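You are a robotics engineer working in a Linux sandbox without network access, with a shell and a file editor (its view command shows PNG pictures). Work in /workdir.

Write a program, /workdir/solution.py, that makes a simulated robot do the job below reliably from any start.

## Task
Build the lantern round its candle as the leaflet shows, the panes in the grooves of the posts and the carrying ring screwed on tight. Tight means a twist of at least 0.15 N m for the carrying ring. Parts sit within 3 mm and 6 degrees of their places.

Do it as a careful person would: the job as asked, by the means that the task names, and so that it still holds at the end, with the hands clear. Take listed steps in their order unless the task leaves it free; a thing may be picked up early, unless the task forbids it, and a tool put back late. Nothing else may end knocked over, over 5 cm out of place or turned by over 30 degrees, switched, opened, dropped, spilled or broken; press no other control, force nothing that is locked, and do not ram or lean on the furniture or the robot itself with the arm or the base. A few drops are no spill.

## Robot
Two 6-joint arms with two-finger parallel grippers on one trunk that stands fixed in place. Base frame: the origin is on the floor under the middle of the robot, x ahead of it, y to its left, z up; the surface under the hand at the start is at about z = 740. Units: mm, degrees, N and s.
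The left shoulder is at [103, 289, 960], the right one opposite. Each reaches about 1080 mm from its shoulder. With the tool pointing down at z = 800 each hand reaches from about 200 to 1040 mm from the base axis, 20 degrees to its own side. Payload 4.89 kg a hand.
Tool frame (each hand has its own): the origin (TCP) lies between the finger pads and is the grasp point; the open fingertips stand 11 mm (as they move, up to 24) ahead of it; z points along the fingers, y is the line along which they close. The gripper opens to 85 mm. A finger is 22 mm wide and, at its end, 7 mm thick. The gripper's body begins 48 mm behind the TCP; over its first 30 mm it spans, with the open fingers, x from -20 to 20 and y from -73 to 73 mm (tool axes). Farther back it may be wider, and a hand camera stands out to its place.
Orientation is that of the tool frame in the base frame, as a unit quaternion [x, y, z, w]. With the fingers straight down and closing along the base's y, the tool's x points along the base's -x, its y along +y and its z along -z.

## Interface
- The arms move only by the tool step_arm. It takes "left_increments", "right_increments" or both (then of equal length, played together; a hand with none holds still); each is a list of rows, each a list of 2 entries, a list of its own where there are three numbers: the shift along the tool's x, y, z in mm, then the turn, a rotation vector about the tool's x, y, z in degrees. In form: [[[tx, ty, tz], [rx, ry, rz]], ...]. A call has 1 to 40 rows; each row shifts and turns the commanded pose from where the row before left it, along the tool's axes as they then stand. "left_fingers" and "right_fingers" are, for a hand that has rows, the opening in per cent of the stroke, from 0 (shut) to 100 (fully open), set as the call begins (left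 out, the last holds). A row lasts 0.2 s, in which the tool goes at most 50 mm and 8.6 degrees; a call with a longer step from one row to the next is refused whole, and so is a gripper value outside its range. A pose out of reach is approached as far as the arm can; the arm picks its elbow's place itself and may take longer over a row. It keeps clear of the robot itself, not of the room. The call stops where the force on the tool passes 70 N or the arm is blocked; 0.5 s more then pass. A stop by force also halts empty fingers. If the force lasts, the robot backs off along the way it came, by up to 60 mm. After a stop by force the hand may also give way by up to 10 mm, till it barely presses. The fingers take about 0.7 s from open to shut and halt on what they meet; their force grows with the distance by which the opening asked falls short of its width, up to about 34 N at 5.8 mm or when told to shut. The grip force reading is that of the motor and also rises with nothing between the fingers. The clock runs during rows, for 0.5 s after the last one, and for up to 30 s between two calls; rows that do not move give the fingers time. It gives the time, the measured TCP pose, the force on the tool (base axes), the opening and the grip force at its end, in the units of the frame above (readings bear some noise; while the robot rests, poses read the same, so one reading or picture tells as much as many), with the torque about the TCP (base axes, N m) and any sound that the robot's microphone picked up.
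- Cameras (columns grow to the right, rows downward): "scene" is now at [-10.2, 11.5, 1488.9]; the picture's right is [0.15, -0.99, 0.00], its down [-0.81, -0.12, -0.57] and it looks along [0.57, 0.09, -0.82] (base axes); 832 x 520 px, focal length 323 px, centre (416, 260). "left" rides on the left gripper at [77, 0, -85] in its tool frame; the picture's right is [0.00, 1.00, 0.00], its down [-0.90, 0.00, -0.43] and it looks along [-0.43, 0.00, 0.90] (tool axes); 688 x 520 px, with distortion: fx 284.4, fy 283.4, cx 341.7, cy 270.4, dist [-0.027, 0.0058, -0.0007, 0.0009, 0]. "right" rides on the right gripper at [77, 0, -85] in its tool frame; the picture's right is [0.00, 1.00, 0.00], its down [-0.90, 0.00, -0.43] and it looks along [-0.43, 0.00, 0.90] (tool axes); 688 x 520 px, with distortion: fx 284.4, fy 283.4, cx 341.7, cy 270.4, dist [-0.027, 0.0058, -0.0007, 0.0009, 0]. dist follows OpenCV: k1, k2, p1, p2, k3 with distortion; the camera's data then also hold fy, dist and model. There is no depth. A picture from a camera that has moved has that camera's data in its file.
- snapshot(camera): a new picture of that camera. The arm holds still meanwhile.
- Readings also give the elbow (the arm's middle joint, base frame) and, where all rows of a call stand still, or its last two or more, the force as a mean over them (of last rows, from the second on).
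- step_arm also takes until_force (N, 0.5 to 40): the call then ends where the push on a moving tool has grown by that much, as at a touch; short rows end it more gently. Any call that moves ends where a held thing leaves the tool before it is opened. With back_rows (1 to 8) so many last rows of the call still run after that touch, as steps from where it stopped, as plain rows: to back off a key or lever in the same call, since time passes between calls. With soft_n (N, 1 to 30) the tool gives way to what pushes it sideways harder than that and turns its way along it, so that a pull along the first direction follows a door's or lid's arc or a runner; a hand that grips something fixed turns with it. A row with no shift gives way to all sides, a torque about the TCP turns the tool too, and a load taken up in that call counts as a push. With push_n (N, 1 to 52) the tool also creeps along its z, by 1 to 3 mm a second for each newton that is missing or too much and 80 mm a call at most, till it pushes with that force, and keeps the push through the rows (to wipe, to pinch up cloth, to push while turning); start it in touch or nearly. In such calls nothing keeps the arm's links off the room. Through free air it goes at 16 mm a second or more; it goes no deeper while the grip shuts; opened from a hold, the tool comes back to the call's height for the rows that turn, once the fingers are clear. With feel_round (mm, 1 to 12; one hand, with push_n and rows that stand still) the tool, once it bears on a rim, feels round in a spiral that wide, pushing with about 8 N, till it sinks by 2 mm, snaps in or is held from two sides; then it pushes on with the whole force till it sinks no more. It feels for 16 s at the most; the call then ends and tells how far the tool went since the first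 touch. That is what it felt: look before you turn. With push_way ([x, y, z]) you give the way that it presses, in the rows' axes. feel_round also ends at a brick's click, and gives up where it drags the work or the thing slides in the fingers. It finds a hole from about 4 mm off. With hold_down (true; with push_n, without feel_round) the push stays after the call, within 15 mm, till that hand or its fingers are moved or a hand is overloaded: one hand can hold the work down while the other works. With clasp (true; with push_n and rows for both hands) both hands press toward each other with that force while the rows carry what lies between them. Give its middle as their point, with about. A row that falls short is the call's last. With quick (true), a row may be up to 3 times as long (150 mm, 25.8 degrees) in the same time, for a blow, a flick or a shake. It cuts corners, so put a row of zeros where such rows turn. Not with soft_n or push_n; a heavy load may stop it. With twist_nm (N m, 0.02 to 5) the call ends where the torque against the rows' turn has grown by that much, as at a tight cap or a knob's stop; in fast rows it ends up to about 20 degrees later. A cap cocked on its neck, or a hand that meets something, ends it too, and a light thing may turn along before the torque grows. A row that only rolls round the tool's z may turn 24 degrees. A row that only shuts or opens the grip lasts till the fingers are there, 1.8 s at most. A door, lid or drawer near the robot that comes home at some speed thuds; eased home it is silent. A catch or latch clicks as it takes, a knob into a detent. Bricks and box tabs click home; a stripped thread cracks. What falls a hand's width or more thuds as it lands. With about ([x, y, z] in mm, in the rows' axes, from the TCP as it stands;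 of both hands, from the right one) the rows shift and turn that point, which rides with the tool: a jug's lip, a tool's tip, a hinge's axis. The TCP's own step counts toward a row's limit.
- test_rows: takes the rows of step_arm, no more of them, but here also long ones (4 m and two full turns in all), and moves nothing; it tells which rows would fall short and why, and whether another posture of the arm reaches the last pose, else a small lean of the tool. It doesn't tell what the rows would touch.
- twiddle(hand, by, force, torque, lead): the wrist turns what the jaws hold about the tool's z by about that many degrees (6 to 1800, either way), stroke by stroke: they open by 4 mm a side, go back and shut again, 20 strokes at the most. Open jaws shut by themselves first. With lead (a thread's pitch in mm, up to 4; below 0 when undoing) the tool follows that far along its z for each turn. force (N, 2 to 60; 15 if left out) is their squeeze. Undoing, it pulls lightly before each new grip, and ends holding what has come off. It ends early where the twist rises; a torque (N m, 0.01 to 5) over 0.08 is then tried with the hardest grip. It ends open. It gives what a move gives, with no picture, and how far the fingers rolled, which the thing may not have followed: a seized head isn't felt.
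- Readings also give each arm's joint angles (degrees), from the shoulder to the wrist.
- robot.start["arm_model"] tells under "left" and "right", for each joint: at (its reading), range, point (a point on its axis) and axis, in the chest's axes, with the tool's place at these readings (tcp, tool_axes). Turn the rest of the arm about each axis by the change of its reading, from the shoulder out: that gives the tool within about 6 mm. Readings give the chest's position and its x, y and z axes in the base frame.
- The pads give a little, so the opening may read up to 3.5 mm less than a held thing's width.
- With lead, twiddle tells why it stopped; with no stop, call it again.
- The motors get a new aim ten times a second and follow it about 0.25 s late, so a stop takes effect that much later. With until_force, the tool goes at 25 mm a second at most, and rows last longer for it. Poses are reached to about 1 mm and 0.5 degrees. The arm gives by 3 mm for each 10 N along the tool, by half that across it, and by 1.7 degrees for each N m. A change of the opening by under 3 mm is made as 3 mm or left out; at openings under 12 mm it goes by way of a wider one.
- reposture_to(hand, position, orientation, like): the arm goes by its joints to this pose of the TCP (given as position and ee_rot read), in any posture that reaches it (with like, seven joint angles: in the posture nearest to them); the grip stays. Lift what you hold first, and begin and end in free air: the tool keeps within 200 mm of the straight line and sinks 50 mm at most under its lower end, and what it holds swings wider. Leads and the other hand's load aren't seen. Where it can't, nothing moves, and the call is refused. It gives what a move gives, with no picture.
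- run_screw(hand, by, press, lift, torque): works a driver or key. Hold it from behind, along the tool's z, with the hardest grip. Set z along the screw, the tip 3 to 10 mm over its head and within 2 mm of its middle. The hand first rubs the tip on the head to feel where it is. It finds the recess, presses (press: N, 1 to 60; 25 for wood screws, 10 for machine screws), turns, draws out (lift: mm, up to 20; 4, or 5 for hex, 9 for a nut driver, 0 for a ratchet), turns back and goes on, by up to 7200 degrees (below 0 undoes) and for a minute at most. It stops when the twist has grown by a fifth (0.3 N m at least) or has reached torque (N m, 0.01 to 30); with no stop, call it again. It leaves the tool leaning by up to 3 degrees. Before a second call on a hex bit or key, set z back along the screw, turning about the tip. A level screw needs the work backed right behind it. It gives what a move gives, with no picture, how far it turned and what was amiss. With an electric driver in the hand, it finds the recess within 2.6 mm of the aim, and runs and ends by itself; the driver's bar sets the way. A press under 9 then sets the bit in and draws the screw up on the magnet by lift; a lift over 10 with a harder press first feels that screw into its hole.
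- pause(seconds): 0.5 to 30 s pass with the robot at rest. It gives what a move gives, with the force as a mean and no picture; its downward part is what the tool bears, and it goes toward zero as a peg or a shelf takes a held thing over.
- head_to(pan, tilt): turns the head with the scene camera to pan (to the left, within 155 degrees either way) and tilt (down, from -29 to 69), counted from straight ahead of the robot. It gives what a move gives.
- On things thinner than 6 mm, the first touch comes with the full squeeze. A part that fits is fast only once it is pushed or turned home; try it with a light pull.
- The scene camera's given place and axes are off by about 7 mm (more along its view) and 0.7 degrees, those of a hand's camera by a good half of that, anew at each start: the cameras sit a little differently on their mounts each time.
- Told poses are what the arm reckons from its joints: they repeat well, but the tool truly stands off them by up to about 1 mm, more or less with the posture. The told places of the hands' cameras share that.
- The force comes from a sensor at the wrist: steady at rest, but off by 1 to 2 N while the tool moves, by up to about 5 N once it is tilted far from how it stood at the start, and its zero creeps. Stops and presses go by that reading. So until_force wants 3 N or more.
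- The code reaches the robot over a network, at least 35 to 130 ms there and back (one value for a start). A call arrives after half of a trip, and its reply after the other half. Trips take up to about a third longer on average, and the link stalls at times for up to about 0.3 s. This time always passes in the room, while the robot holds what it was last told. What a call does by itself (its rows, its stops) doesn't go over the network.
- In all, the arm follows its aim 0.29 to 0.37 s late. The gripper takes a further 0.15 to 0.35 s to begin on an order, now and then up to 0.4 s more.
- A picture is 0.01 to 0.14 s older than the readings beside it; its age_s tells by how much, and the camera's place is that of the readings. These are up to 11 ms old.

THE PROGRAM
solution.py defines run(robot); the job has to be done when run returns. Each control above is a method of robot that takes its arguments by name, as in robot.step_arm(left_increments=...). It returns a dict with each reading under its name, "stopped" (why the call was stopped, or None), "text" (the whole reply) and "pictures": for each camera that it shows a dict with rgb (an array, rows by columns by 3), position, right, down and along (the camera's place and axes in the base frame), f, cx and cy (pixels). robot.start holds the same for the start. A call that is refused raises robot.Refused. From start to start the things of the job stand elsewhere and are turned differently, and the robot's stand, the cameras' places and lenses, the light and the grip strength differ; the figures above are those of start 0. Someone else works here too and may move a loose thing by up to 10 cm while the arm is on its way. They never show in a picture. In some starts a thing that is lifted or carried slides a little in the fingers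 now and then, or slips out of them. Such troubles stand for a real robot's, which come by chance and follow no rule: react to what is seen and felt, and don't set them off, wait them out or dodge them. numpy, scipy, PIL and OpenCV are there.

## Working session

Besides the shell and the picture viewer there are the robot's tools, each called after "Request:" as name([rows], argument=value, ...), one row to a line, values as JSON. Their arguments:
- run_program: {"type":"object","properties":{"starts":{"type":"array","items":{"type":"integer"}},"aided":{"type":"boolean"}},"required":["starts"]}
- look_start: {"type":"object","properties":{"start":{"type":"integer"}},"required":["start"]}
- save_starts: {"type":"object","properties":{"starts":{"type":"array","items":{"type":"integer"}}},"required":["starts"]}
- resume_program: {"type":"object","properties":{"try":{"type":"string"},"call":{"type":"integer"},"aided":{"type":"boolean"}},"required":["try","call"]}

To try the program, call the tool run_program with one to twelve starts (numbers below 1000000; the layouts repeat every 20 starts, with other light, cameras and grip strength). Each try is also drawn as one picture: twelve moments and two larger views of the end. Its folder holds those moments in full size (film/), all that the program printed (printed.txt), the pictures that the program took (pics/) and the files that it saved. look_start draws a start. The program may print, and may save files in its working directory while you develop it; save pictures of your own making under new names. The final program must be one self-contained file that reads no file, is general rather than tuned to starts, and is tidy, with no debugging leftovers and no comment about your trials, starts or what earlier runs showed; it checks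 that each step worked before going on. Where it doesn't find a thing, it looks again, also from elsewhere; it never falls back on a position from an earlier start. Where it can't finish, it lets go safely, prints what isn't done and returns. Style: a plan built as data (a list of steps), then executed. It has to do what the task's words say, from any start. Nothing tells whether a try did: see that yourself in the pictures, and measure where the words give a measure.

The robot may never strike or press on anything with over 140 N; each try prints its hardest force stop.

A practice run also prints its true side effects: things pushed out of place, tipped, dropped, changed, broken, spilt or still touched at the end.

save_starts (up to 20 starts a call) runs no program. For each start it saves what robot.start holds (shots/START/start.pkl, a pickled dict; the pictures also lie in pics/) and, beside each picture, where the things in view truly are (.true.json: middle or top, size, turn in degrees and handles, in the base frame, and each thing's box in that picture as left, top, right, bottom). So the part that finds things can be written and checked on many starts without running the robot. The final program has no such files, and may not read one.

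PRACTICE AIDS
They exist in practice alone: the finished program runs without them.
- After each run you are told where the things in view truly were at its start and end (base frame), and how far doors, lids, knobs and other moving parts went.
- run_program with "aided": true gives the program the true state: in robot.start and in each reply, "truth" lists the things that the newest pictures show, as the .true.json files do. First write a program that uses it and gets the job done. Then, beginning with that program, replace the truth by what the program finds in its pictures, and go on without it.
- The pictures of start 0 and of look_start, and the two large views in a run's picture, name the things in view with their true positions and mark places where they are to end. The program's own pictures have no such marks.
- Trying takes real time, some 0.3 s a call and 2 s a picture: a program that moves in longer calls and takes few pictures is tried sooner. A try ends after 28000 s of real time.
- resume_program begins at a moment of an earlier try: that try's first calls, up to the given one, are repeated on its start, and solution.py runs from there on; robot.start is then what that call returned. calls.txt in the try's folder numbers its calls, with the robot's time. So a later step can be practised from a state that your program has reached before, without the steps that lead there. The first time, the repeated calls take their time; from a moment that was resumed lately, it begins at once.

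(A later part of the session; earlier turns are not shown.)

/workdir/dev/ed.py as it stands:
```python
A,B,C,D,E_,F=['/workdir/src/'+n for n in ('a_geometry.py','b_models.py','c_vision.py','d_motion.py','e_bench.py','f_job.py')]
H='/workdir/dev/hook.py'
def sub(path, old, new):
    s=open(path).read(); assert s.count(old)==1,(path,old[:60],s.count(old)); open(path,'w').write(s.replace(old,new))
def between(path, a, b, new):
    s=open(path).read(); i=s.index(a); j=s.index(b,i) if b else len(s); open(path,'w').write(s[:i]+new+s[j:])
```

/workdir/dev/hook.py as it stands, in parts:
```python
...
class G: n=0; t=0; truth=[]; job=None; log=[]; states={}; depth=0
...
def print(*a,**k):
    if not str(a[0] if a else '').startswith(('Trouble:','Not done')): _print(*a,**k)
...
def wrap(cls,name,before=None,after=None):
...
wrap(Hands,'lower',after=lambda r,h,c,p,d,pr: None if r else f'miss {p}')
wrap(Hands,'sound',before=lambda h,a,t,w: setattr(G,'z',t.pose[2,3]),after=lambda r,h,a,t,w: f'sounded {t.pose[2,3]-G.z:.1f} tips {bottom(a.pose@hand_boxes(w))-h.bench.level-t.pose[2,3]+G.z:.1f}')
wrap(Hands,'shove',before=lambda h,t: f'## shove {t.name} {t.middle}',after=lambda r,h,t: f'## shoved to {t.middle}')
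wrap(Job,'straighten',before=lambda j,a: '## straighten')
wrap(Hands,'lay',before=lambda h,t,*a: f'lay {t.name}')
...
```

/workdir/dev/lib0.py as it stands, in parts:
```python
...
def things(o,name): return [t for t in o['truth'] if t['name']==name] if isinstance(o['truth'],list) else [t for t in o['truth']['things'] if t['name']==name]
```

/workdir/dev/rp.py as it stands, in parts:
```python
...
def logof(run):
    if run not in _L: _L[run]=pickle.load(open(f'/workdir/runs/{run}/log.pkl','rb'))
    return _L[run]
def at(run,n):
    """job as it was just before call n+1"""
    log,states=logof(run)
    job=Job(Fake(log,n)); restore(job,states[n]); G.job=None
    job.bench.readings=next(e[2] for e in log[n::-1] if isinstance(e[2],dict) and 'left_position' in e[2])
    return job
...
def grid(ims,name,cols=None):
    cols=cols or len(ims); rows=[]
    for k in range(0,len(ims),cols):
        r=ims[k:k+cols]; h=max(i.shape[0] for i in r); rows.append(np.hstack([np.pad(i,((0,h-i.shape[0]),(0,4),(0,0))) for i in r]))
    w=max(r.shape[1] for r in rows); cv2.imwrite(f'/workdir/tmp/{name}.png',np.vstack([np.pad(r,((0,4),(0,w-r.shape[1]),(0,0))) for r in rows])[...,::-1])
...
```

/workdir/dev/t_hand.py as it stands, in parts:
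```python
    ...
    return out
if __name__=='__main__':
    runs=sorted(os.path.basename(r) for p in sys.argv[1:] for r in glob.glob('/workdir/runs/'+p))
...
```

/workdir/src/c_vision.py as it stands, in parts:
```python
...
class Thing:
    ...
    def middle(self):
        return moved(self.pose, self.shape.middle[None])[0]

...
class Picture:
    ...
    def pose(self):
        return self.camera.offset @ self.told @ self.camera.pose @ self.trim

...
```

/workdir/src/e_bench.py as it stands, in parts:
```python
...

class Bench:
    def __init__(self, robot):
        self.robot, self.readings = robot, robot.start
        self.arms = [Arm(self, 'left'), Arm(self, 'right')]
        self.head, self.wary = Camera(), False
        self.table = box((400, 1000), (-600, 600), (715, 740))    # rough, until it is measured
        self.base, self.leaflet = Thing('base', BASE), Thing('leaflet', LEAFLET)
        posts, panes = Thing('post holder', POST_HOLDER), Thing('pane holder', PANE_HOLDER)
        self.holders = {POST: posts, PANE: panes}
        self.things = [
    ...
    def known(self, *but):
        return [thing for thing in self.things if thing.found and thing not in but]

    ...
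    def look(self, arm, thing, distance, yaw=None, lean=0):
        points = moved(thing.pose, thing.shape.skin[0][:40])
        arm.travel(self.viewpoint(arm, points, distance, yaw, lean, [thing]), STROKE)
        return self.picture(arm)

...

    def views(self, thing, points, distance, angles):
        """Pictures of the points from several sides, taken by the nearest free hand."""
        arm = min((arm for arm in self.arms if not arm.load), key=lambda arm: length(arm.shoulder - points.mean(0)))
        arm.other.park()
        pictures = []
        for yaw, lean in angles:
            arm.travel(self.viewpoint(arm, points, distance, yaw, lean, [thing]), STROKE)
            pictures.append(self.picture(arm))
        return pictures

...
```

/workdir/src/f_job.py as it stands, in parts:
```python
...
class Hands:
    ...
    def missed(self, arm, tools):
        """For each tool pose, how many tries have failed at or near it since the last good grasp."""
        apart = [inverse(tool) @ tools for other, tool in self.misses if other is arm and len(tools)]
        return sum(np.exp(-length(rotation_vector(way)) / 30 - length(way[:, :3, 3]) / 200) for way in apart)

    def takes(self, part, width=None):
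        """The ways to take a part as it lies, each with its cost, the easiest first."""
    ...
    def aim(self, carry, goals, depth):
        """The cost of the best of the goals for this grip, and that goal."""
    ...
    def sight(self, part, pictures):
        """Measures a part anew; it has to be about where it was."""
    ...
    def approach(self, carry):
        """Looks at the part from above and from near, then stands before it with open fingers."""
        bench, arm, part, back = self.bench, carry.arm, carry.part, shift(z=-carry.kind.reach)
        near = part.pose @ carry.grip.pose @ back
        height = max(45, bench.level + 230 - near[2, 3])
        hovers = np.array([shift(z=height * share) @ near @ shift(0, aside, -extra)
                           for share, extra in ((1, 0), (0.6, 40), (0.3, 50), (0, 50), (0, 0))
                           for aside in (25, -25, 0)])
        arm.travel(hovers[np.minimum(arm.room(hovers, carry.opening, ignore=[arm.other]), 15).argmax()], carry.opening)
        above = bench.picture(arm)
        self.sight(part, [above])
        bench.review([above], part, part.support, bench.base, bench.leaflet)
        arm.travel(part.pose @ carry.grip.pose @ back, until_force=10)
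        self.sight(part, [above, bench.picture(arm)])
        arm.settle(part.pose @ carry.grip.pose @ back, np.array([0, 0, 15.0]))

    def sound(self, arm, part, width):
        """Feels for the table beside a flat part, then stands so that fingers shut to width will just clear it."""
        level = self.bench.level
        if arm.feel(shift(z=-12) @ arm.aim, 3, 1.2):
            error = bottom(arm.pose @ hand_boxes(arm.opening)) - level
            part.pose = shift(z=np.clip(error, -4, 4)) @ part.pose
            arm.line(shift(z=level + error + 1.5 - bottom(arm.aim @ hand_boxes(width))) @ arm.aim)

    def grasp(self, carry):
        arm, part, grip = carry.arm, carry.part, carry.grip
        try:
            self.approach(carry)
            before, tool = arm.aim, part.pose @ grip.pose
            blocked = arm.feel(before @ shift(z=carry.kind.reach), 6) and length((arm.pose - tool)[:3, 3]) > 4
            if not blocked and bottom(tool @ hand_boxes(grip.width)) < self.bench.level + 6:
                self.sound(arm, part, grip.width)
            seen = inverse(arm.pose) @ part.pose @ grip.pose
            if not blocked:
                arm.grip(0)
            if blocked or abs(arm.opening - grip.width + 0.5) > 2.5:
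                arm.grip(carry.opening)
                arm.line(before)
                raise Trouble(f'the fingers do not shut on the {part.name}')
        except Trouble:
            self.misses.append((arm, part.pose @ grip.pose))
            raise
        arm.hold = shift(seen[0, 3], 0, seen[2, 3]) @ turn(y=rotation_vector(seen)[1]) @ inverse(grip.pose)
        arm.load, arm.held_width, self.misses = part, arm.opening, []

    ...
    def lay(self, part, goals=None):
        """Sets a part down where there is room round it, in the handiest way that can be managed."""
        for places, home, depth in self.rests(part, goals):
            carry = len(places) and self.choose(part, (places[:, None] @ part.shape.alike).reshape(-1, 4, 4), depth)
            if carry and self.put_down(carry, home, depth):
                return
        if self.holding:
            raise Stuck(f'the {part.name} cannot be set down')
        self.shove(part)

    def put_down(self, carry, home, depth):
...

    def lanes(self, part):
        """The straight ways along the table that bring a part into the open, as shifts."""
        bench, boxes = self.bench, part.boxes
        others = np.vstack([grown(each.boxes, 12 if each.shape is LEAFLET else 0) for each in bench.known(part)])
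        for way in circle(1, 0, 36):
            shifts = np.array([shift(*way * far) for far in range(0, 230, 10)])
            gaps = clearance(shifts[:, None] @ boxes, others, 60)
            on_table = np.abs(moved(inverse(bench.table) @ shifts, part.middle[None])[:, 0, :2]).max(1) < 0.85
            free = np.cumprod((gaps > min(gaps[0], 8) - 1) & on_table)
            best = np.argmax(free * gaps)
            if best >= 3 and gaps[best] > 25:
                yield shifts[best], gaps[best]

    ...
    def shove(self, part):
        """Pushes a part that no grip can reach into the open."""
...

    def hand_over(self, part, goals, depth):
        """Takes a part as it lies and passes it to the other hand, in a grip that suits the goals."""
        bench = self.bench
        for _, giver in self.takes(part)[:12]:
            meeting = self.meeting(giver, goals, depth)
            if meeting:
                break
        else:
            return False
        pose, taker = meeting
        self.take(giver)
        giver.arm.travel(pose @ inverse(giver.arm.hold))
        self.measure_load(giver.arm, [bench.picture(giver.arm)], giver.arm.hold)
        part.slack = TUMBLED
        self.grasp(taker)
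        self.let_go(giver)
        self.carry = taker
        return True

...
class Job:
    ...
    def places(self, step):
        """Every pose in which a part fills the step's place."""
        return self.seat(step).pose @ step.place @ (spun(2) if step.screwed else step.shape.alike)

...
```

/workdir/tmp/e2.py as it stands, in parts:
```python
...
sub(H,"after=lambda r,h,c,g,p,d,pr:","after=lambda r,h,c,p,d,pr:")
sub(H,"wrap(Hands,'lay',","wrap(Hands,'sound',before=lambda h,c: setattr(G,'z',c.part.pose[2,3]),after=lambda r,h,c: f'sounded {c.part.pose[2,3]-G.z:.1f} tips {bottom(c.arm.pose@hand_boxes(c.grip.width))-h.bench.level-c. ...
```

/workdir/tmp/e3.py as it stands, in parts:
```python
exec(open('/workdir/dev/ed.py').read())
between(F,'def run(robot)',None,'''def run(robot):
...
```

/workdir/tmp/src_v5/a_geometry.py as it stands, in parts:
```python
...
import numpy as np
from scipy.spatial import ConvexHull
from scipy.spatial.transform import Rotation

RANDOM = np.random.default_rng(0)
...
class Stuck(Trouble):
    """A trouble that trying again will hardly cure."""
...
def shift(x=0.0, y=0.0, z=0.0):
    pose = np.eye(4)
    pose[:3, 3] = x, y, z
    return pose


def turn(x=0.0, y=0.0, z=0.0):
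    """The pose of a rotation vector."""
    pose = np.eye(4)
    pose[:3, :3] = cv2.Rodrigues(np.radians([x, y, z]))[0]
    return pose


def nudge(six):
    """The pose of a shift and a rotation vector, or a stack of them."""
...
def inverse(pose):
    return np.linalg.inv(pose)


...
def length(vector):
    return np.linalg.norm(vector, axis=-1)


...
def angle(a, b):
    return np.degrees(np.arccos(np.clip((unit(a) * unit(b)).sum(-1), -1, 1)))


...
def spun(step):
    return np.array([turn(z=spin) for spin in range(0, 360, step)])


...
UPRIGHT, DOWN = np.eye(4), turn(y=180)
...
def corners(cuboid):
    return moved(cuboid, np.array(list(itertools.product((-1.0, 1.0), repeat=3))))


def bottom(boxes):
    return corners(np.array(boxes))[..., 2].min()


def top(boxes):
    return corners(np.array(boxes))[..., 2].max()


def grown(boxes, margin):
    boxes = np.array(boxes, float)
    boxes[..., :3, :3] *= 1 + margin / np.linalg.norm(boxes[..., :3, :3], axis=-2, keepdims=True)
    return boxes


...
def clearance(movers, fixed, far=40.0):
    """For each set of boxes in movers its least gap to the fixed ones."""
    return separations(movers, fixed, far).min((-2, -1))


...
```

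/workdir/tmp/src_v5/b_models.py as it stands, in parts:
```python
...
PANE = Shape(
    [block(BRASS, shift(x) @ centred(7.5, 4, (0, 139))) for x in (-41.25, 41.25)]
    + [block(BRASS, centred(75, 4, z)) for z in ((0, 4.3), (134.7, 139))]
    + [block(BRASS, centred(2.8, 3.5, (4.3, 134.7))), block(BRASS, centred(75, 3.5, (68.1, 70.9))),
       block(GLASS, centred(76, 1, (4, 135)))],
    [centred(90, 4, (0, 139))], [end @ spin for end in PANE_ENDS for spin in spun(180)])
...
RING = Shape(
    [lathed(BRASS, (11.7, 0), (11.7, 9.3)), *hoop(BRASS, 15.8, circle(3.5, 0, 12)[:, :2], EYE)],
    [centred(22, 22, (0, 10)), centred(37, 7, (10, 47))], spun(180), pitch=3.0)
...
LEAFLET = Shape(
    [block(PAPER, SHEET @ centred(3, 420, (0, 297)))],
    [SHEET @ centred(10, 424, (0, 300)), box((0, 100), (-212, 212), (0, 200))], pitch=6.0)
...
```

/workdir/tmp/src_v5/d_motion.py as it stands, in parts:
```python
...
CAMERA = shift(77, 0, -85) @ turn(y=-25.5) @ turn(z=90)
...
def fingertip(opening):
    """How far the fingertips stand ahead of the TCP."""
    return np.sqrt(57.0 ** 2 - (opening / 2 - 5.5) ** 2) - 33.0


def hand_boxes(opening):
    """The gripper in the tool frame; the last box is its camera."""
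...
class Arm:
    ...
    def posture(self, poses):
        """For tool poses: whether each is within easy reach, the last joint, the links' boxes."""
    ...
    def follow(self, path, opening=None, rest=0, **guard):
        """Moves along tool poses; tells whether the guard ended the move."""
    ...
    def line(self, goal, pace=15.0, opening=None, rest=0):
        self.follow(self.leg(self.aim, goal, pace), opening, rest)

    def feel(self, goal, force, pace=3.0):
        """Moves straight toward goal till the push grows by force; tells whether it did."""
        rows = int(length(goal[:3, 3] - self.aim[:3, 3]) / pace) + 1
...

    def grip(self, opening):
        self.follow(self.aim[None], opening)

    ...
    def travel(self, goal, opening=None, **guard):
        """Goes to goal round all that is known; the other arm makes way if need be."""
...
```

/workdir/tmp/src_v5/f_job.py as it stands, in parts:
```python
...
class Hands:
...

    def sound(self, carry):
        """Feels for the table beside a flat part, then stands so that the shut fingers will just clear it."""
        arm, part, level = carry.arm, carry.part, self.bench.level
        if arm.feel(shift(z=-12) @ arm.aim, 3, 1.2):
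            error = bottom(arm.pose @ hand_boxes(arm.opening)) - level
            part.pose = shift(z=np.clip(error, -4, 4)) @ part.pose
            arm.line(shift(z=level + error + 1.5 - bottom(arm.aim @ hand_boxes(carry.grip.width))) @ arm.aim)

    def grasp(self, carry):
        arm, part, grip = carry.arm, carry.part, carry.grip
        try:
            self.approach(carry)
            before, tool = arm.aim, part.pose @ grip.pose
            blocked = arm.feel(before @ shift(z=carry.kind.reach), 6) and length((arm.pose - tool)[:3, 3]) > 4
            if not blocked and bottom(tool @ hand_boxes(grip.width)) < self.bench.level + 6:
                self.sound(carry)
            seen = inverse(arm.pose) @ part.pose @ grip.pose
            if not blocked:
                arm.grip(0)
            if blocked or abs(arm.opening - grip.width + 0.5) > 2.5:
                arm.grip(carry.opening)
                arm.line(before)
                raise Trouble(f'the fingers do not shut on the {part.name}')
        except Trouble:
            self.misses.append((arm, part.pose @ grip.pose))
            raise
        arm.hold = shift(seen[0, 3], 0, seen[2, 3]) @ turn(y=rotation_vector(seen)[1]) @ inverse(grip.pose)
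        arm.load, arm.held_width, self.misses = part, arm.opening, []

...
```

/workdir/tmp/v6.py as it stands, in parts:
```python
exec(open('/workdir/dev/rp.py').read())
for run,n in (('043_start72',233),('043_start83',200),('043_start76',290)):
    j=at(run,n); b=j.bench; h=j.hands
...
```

View /workdir/runs/043_start72/film.png

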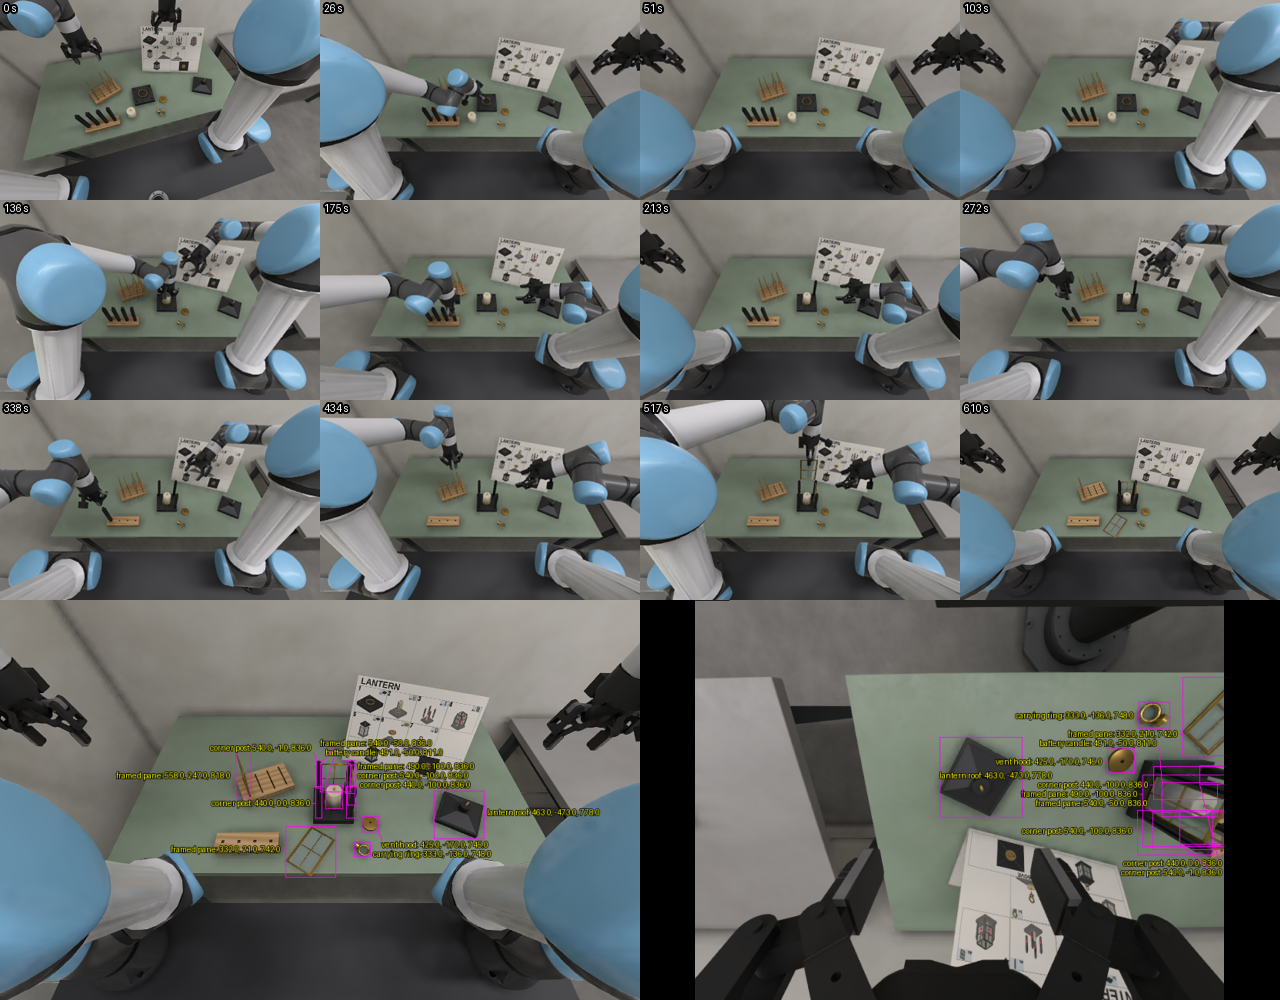

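```bash
cd /workdir; cp -r src tmp/src_v6; cat > tmp/e.py <<'E'
exec(open('/workdir/dev/ed.py').read())
sub(A,"from scipy.spatial import ConvexHull\n","from scipy.sparse import csgraph, csr_matrix\nfrom scipy.spatial import ConvexHull, KDTree\n")
between(F,'    def lanes(self, part):','    def hand_over(','''    def slide(self, part):
        """Frees a part that no grip can reach: presses the fingertips on it and slides it along the table."""
        bench, opening, ways = self.bench, 36 * (part.shape is PANE), []
        lies = bottom(part.boxes) < bench.level + 5 and top(part.boxes) < bench.level + 60
        tracks = itertools.islice(bench.tracks(part), 300 * lies)
        track = next((track for track in tracks if self.takes(replace(part, pose=track[-1] @ part.pose))), None)
        for arm, spin, lean in itertools.product(bench.arms * (track is not None), spun(30), (0, -25, 25, -45, 45)):
            tool = (shift(*part.middle[:2], bench.level + 4) @ spin @ DOWN @ turn(y=lean)
                    @ shift(11 * np.sign(lean), 0, -fingertip(opening)))
            path = np.array([shift(z=65) @ tool, *track @ tool])
            done = np.append(arm.room(path, opening, ignore=[part, arm.other]) > 4, False).argmin()
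            cost = abs(lean) + abs(arm.posture(tool)[1]) / 4 - 200 * done / len(path) + 60 * self.missed(arm, tool[None])
            ways += [(cost, arm, path[:done])] * int(done > min(4, len(track)))
        if not ways:
            raise Stuck(f'the {part.name} cannot be reached where it lies')
        _, arm, path = min(ways, key=lambda way: way[0])
        self.misses.append((arm, path[1]))
        arm.travel(path[0], opening)
        if arm.feel(shift(z=-6) @ path[1], 3):
            arm.follow(shift(z=arm.aim[2, 3] - path[1, 2, 3]) @ path[1:], push_n=9, push_way=(-path[1, 2, :3]).tolist())
            part.pose = path[-1] @ inverse(path[1]) @ part.pose
        arm.line(shift(z=50) @ arm.aim)
        arm.aim = arm.pose
        self.sight(part, [bench.look(arm, part, 280)])

''')
sub(F,"        self.shove(part)\n","        self.slide(part)\n")
sub(E_,'''    def views(self, thing''','''    def tracks(self, part):
        """Ways to slide a part into the open, or a pane part way over the near edge; the shortest first.

        Each is a stack of shifts and turns in small steps, found in a net of random places.
        """
        others = np.vstack([grown(each.boxes, 12 if each.shape is LEAFLET else 0) for each in self.known(part)])
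        low, high = (corners(self.table)[[0, -1], :2] + [[BRINK], [-60]]) - part.middle[:2]
        units = np.array([1, 1, 0, 0, 0, 60 / part.shape.radius])

        def moves(places):
            return shift(*part.middle) @ nudge(places * units) @ shift(*-part.middle)

        def room(places):
            return np.concatenate([clearance(moves(some)[:, None] @ part.boxes, others, 45)
                                   for some in np.array_split(places, 40)])

        nodes = RANDOM.normal(0, 1, (9000, 6)) * (1, 1, 0, 0, 0, 0.3) * np.linspace(0, 500, 9000)[:, None]
        nodes[:, 5] = np.tanh(nodes[:, 5] * units[5] / 120) * 120 / units[5]
        nodes[1:, :2] = np.clip(nodes[1:, :2], low, high)
        gaps = room(nodes)
        fine = gaps > np.minimum(4, gaps[0] - 1 + length(nodes) / 10)
        nodes, gaps = nodes[fine], gaps[fine]
        spans, pairs = KDTree(nodes).query(nodes, min(len(nodes), 14))
        first, second = np.indices(pairs.shape)[0].ravel(), pairs.ravel()
        between = room((nodes[first] + nodes[second]) / 2)
        fine = (spans.ravel() < 70) & (between > np.minimum(gaps[first], gaps[second]) - 3)
        costs = spans.ravel() * (1 + 20 / np.maximum(between, 1))
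        net = csr_matrix((costs[fine], (first[fine], second[fine])), (len(nodes), len(nodes)))
        far, before = csgraph.dijkstra(net, False, 0, True)
        free = (nodes[:, 0] == low[0]) & (gaps > 20) if part.shape is PANE else gaps > 30
        for node in np.argsort(far)[(free & np.isfinite(far) & (length(nodes) > 20))[np.argsort(far)]]:
            steps = []
            while node:
                way = nodes[node] - nodes[before[node]]
                steps += [nodes[node] - way * share for share in np.arange(0, 1, 8 / max(length(way * units), length(way)))]
                node = before[node]
            yield moves(np.array([nodes[0], *steps[::-1]]))

    def views(self, thing''')
sub(E_,"class Bench:\n","BRINK = 24.0      # how near the table's edge the middle of a part may be slid\n\n\nclass Bench:\n")
sub(F,"            if not blocked and bottom(tool @ hand_boxes(grip.width)) < self.bench.level + 6:","            if not blocked and abs(bottom(tool @ hand_boxes(grip.width)) - self.bench.level) < 6:")
sub(F,'''        arm.travel(hovers[np.minimum(arm.room(hovers, carry.opening, ignore=[arm.other]), 15).argmax()], carry.opening)
''','''        sees = angle((hovers @ CAMERA)[:, :3, 2], part.middle - (hovers @ CAMERA)[:, :3, 3]) < 36
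        room = np.minimum(arm.room(hovers, carry.opening, ignore=[arm.other]), 15)
        arm.travel(hovers[(room + 8 * sees).argmax()], carry.opening)
''')
sub(F,'''    def sound(self, arm, part, width):
        """Feels for the table beside a flat part, then stands so that fingers shut to width will just clear it."""
        level = self.bench.level
''','''    def sound(self, carry):
        """Feels for the table beside a flat part, then stands so that the shut fingers will just clear it."""
        arm, part, level = carry.arm, carry.part, self.bench.level
''')
sub(F,"bottom(arm.aim @ hand_boxes(width))) @ arm.aim)","bottom(arm.aim @ hand_boxes(carry.grip.width))) @ arm.aim)")
sub(F,"                self.sound(arm, part, grip.width)","                self.sound(carry)")
between(H,"wrap(Hands,'sound'","wrap(Job,'straighten'",'''wrap(Hands,'sound',before=lambda h,c: setattr(G,'z',c.part.pose[2,3]),after=lambda r,h,c: f'sounded {c.part.pose[2,3]-G.z:.1f} tips {bottom(c.arm.pose@hand_boxes(c.grip.width))-h.bench.level-c.part.pose[2,3]+G.z:.1f}')
wrap(Hands,'slide',before=lambda h,t: f'## slide {t.name} {t.middle}',after=lambda r,h,t: f'## slid to {t.middle}')
''')
E
python3 tmp/e.py; cat > tmp/v7.py <<'E'
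exec(open('/workdir/dev/rp.py').read())
import time
def topview(b,track,part):
    im=np.full((800,1500,3),255,np.uint8)
    px=lambda p: np.c_[750-p[:,1],1100-p[:,0]].astype(np.int32)
    def dr(bx,c):
        for x in bx: cv2.polylines(im,[cv2.convexHull(px(corners(x)))],True,c,1)
    dr([b.table],(0,150,0))
    for t in b.known(): dr(t.boxes,(0,0,0))
    if track is not None:
        for m in track[::3]: dr(m@part.boxes,(255,0,0))
    return cv2.resize(im[50:],None,fx=.5,fy=.5,interpolation=cv2.INTER_AREA)
if __name__=='__main__':
  ims=[]
  for run,n,shape in (('043_start72',233,PANE),('043_start73',363,RING),('043_start76',395,RING),('043_start79',356,RING)):
    j=at(run,n); b=j.bench; h=j.hands
    part=next(t for t in b.things if t.shape is shape and not t.support)
    if not part.found or shape is RING: part.found=True; part.pose=logof(run)[1][n][ 'things'][b.things.index(part)][0]
    t0=time.time(); track=None
    for k,tr_ in enumerate(b.tracks(part)):
        if k==0: print('net',time.time()-t0)
        if h.takes(replace(part,pose=tr_[-1]@part.pose)): track=tr_; break
    print(run,part.middle,k,time.time()-t0,track is not None and len(track)); ims.append(topview(b,track,part))
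  grid(ims,'a',2)
E
python3 tmp/v7.py
```

```text
net 0.687169075012207
043_start72 [331.6  21.7 742.8] 527 40.92421340942383 False
net 1.5178539752960205
043_start73 [524.3 191.9 749.3] 42 3.502267360687256 15
net 1.5476055145263672
043_start76 [535.2  40.  748.8] 51 3.9189724922180176 11
net 1.299238920211792
043_start79 [511.5 -50.4 749.1] 26 2.71891450881958 10
```

View /workdir/tmp/a.png

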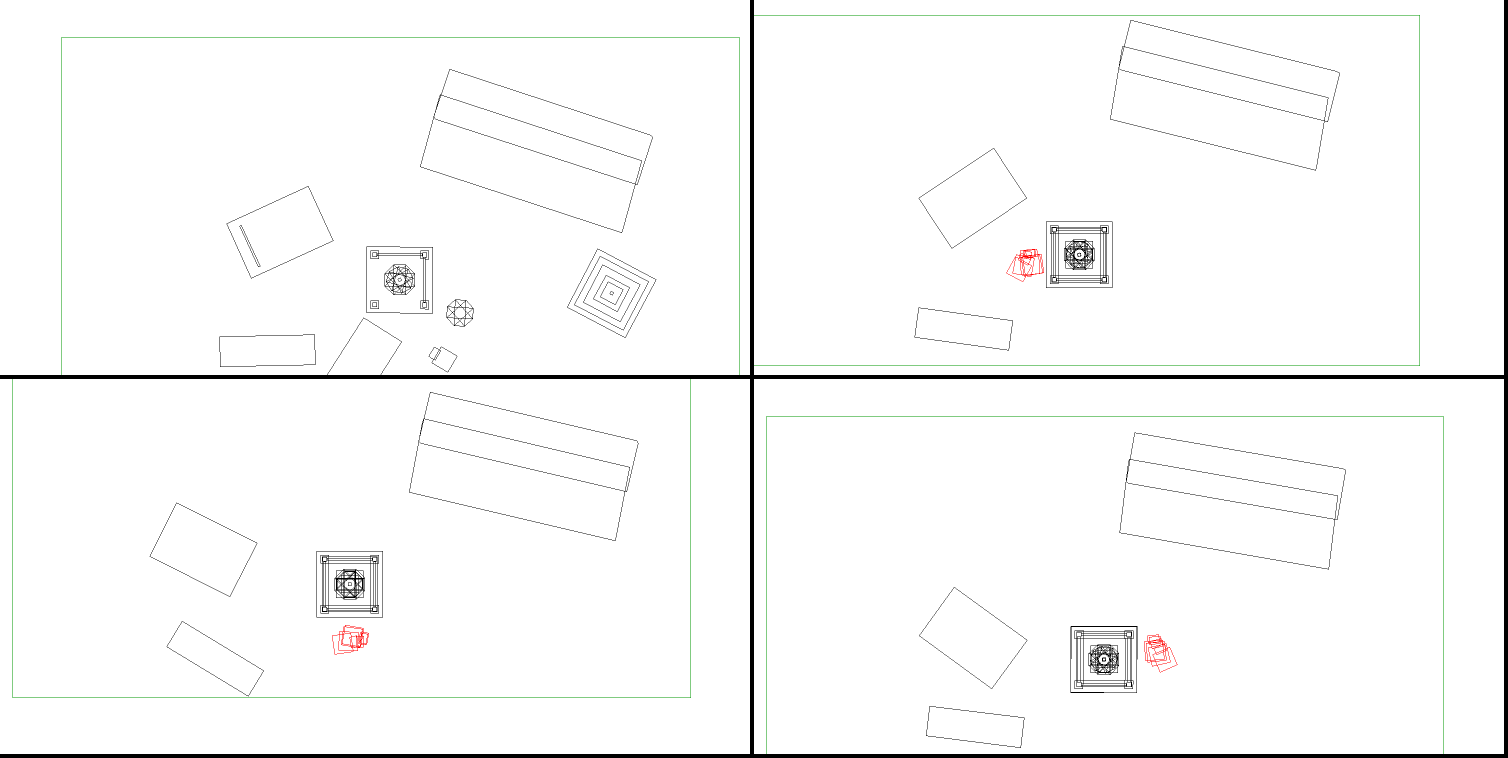

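```bash
cd /workdir; cat > tmp/e.py <<'E'
exec(open('/workdir/dev/ed.py').read())
between(E_,"    def tracks(self, part):","    def views(self, thing",'''    def tracks(self, part):
        """Ways to slide a part into the open, or a pane part way over the near edge by a corner of the table.

        Each is a stack of moves from where it lies, found on a grid of places. The short and roomy ones come first.
        """
        low, high = corners(self.table)[[0, -1], :2] + [[BRINK], [-60]] - part.middle[:2]
        xs, ys = (np.unique(np.arange(-1200, 1201, 10).clip(min(a, 0), max(b, 0))) for a, b in zip(low, high))
        spins = range(-120, 121, 8) if part.shape is PANE else [0]
        nodes = np.stack(np.meshgrid(xs, ys, 0, 0, 0, spins), -1).reshape(-1, 6)
        moves = shift(*part.middle) @ nudge(nodes) @ shift(*-part.middle)
        others = np.vstack([grown(each.boxes, 12 if each.shape is LEAFLET else 0) for each in self.known(part)])
        gaps = np.concatenate([clearance(some[:, None] @ part.boxes, others, 60) for some in np.array_split(moves, 60)])
        fine = gaps > np.minimum(3, gaps[length(nodes).argmin()] - 1 + length(nodes) / 10)
        nodes, moves, gaps = nodes[fine], moves[fine], gaps[fine]
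        one, other = KDTree(nodes).query_pairs(15, output_type='ndarray').T
        costs = length(nodes[one] - nodes[other]) * (1 + 40 / np.maximum(gaps[one] + gaps[other], 1))
        far, before = csgraph.dijkstra(csr_matrix((costs, (one, other)), (len(nodes), len(nodes))),
                                       False, length(nodes).argmin(), True)
        free = (gaps > 45) & (before >= 0)
        if part.shape is PANE:
            free &= (np.abs(nodes[:, 0] - low[0]) < 5) & (np.abs(nodes[:, 1] + part.middle[1]) > 420)
        for node in np.flatnonzero(free)[np.argsort(far[free])][::5]:
            track = [node]
            while before[track[0]] >= 0:
                track.insert(0, before[track[0]])
            yield moves[track]

''')
between(F,'    def slide(self, part):','    def hand_over(','''    def pressing(self, part, track, opening):
        """The ways to lead a part along a track under the fingertips: cost, arm, tool poses as far as they go."""
        for arm, spin, lean in itertools.product(self.bench.arms, spun(30), (0, -25, 25, -45, 45)):
            tool = (shift(*part.middle[:2], self.bench.level + 4) @ spin @ DOWN @ turn(y=lean)
                    @ shift(11 * np.sign(lean), 0, -fingertip(opening)))
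            path = np.array([shift(z=65) @ tool, *track @ tool])
            done = np.append(arm.room(path, opening, ignore=[part, arm.other]) > 4, False).argmin()
            if done > min(4, len(track)):
                cost = abs(lean) + abs(arm.posture(tool)[1]) / 4 + 60 * self.missed(arm, tool[None])
                yield cost - 400 * done / len(path), arm, path[:done]

    def slide(self, part):
        """Frees a part that no grip can reach: presses the fingertips on it and slides it along the table."""
        bench, opening, ways = self.bench, 36 if part.shape is PANE else 0, []
        if bottom(part.boxes) < bench.level + 5 and top(part.boxes) < bench.level + 60:
            for track in itertools.islice(bench.tracks(part), 200):
                if len(self.takes(replace(part, pose=track[-1] @ part.pose))) > 12:
                    ways = list(self.pressing(part, track, opening))
                    break
        if not ways:
            raise Stuck(f'the {part.name} cannot be reached where it lies')
        _, arm, path = min(ways, key=lambda way: way[0])
        self.misses.append((arm, path[1]))
        arm.travel(path[0], opening)
        if arm.feel(shift(z=-6) @ path[1], 3):
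            arm.follow(shift(z=arm.aim[2, 3] - path[1, 2, 3]) @ path[1:], push_n=9, push_way=list(-path[1, 2, :3]))
            part.pose = path[-1] @ inverse(path[1]) @ part.pose
        arm.line(shift(z=50) @ arm.aim)
        arm.aim = arm.pose
        self.sight(part, [bench.look(arm, part, 280)])

''')
sub('/workdir/tmp/v7.py',"if h.takes(replace(part,pose=tr_[-1]@part.pose)):","if len(h.takes(replace(part,pose=tr_[-1]@part.pose)))>12:")
sub('/workdir/tmp/v7.py',"; ims.append(topview(b,track,part))","""; ims.append(topview(b,track,part))
    if track is not None:
        w=sorted(h.pressing(part,track,36*(shape is PANE)),key=lambda w:w[0]); print([(round(c),a.name,len(p)) for c,a,p in w[:3]],time.time()-t0)""")
sub('/workdir/tmp/v7.py',"np.full((800,1500,3)","np.full((950,1500,3)")
E
python3 tmp/e.py; python3 tmp/v7.py
```

```text
net 4.548587799072266
043_start72 [331.6  21.7 742.8] 26 5.7524333000183105 64
[(-277, 'left', 50), (-256, 'right', 47), (-249, 'left', 47)] 6.6700522899627686
net 0.10237956047058105
043_start73 [524.3 191.9 749.3] 2 0.21634268760681152 7
[(-352, 'left', 8), (-344, 'left', 8), (-336, 'left', 8)] 0.6796731948852539
net 0.12476730346679688
043_start76 [535.2  40.  748.8] 5 0.42485809326171875 6
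[(-374, 'right', 7), (-374, 'left', 7), (-368, 'left', 7)] 1.108041524887085
net 0.15636873245239258
043_start79 [511.5 -50.4 749.1] 3 0.33719301223754883 5
[(-365, 'right', 6), (-357, 'right', 6), (-354, 'left', 6)] 0.7598385810852051
```

View /workdir/tmp/a.png

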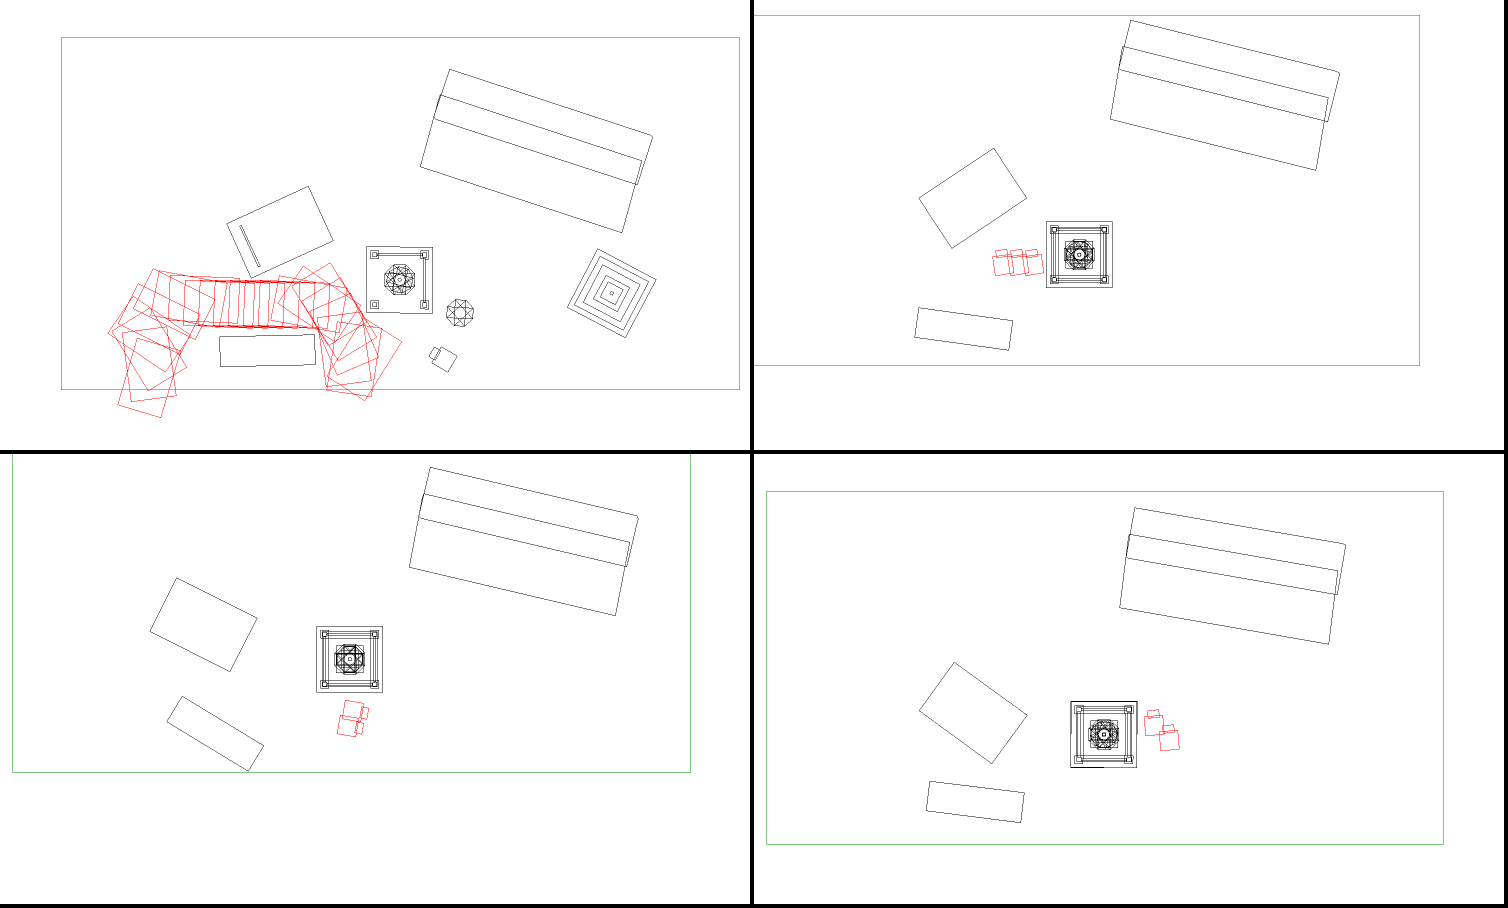

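```bash
cd /workdir; ls; ls dev tmp | head -100; wc -l src/*; cat dev/res.sh dev/build.sh
```

```text
dev
pics
runs
shots
solution.py
src
start0
tmp
dev:
bench0.py
build.sh
cramp.py
e1.py
e10.py
e11.py
e12.py
e13.py
e2.py
e3.py
e4.py
e5.py
e6.py
e7.py
e8.py
e9.py
ed.py
geo.py
hook.py
inject.py
leaf.py
lib0.py
lib1.py
mont.py
r1.py
res.sh
rp.py
stats.py
t1.py
t10.py
t2.py
t3.py
t4.py
t5.py
t6.py
t7.py
t8.py
t9.py
t_hand.py
trace.py
unused.py
x1.py

tmp:
a.png
b.png
c.png
ch.py
col.npy
e.py
e1.py
e2.py
e3.py
final_a.py
m0.png
m1.png
q.py
q2.py
res.py
s106.pkl
slides.py
src_v1
src_v2
src_v3
src_v4
src_v5
src_v6
t1.py
t2.py
t3.py
t4.py
v.py
v2.py
v3.py
v4.py
v5.py
v6.py
v7.py
wood.npy
x.py
   271 src/a_geometry.py
   120 src/b_models.py
   443 src/c_vision.py
   314 src/d_motion.py
   324 src/e_bench.py
   593 src/f_job.py
  2065 total
#!/bin/bash
# build a program that goes on from any of RUN:CALL ..., chosen by the robot's time
cd /workdir; cat > tmp/res.py <<F
def dev_run(robot):
    def off(e):
        run,n=e.split(':'); return min(abs(float(l.split()[1])-robot.start['time_s']) for l in open(f'/workdir/runs/{run}/calls.txt') if l.split()[0]==n)
    run,n=min('$*'.split(),key=off).split(':'); P('## resume',run,n)
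    execute(resumed(robot,run,int(n)))
F
dev/build.sh tmp/res.py
#!/bin/bash
cd /workdir; if [ "$1" = final ]; then cat src/*.py > solution.py; else cat src/*.py dev/hook.py $@ > solution.py; fi
python3 -c "import ast;ast.parse(open('/workdir/solution.py').read())" && wc -l solution.py
```

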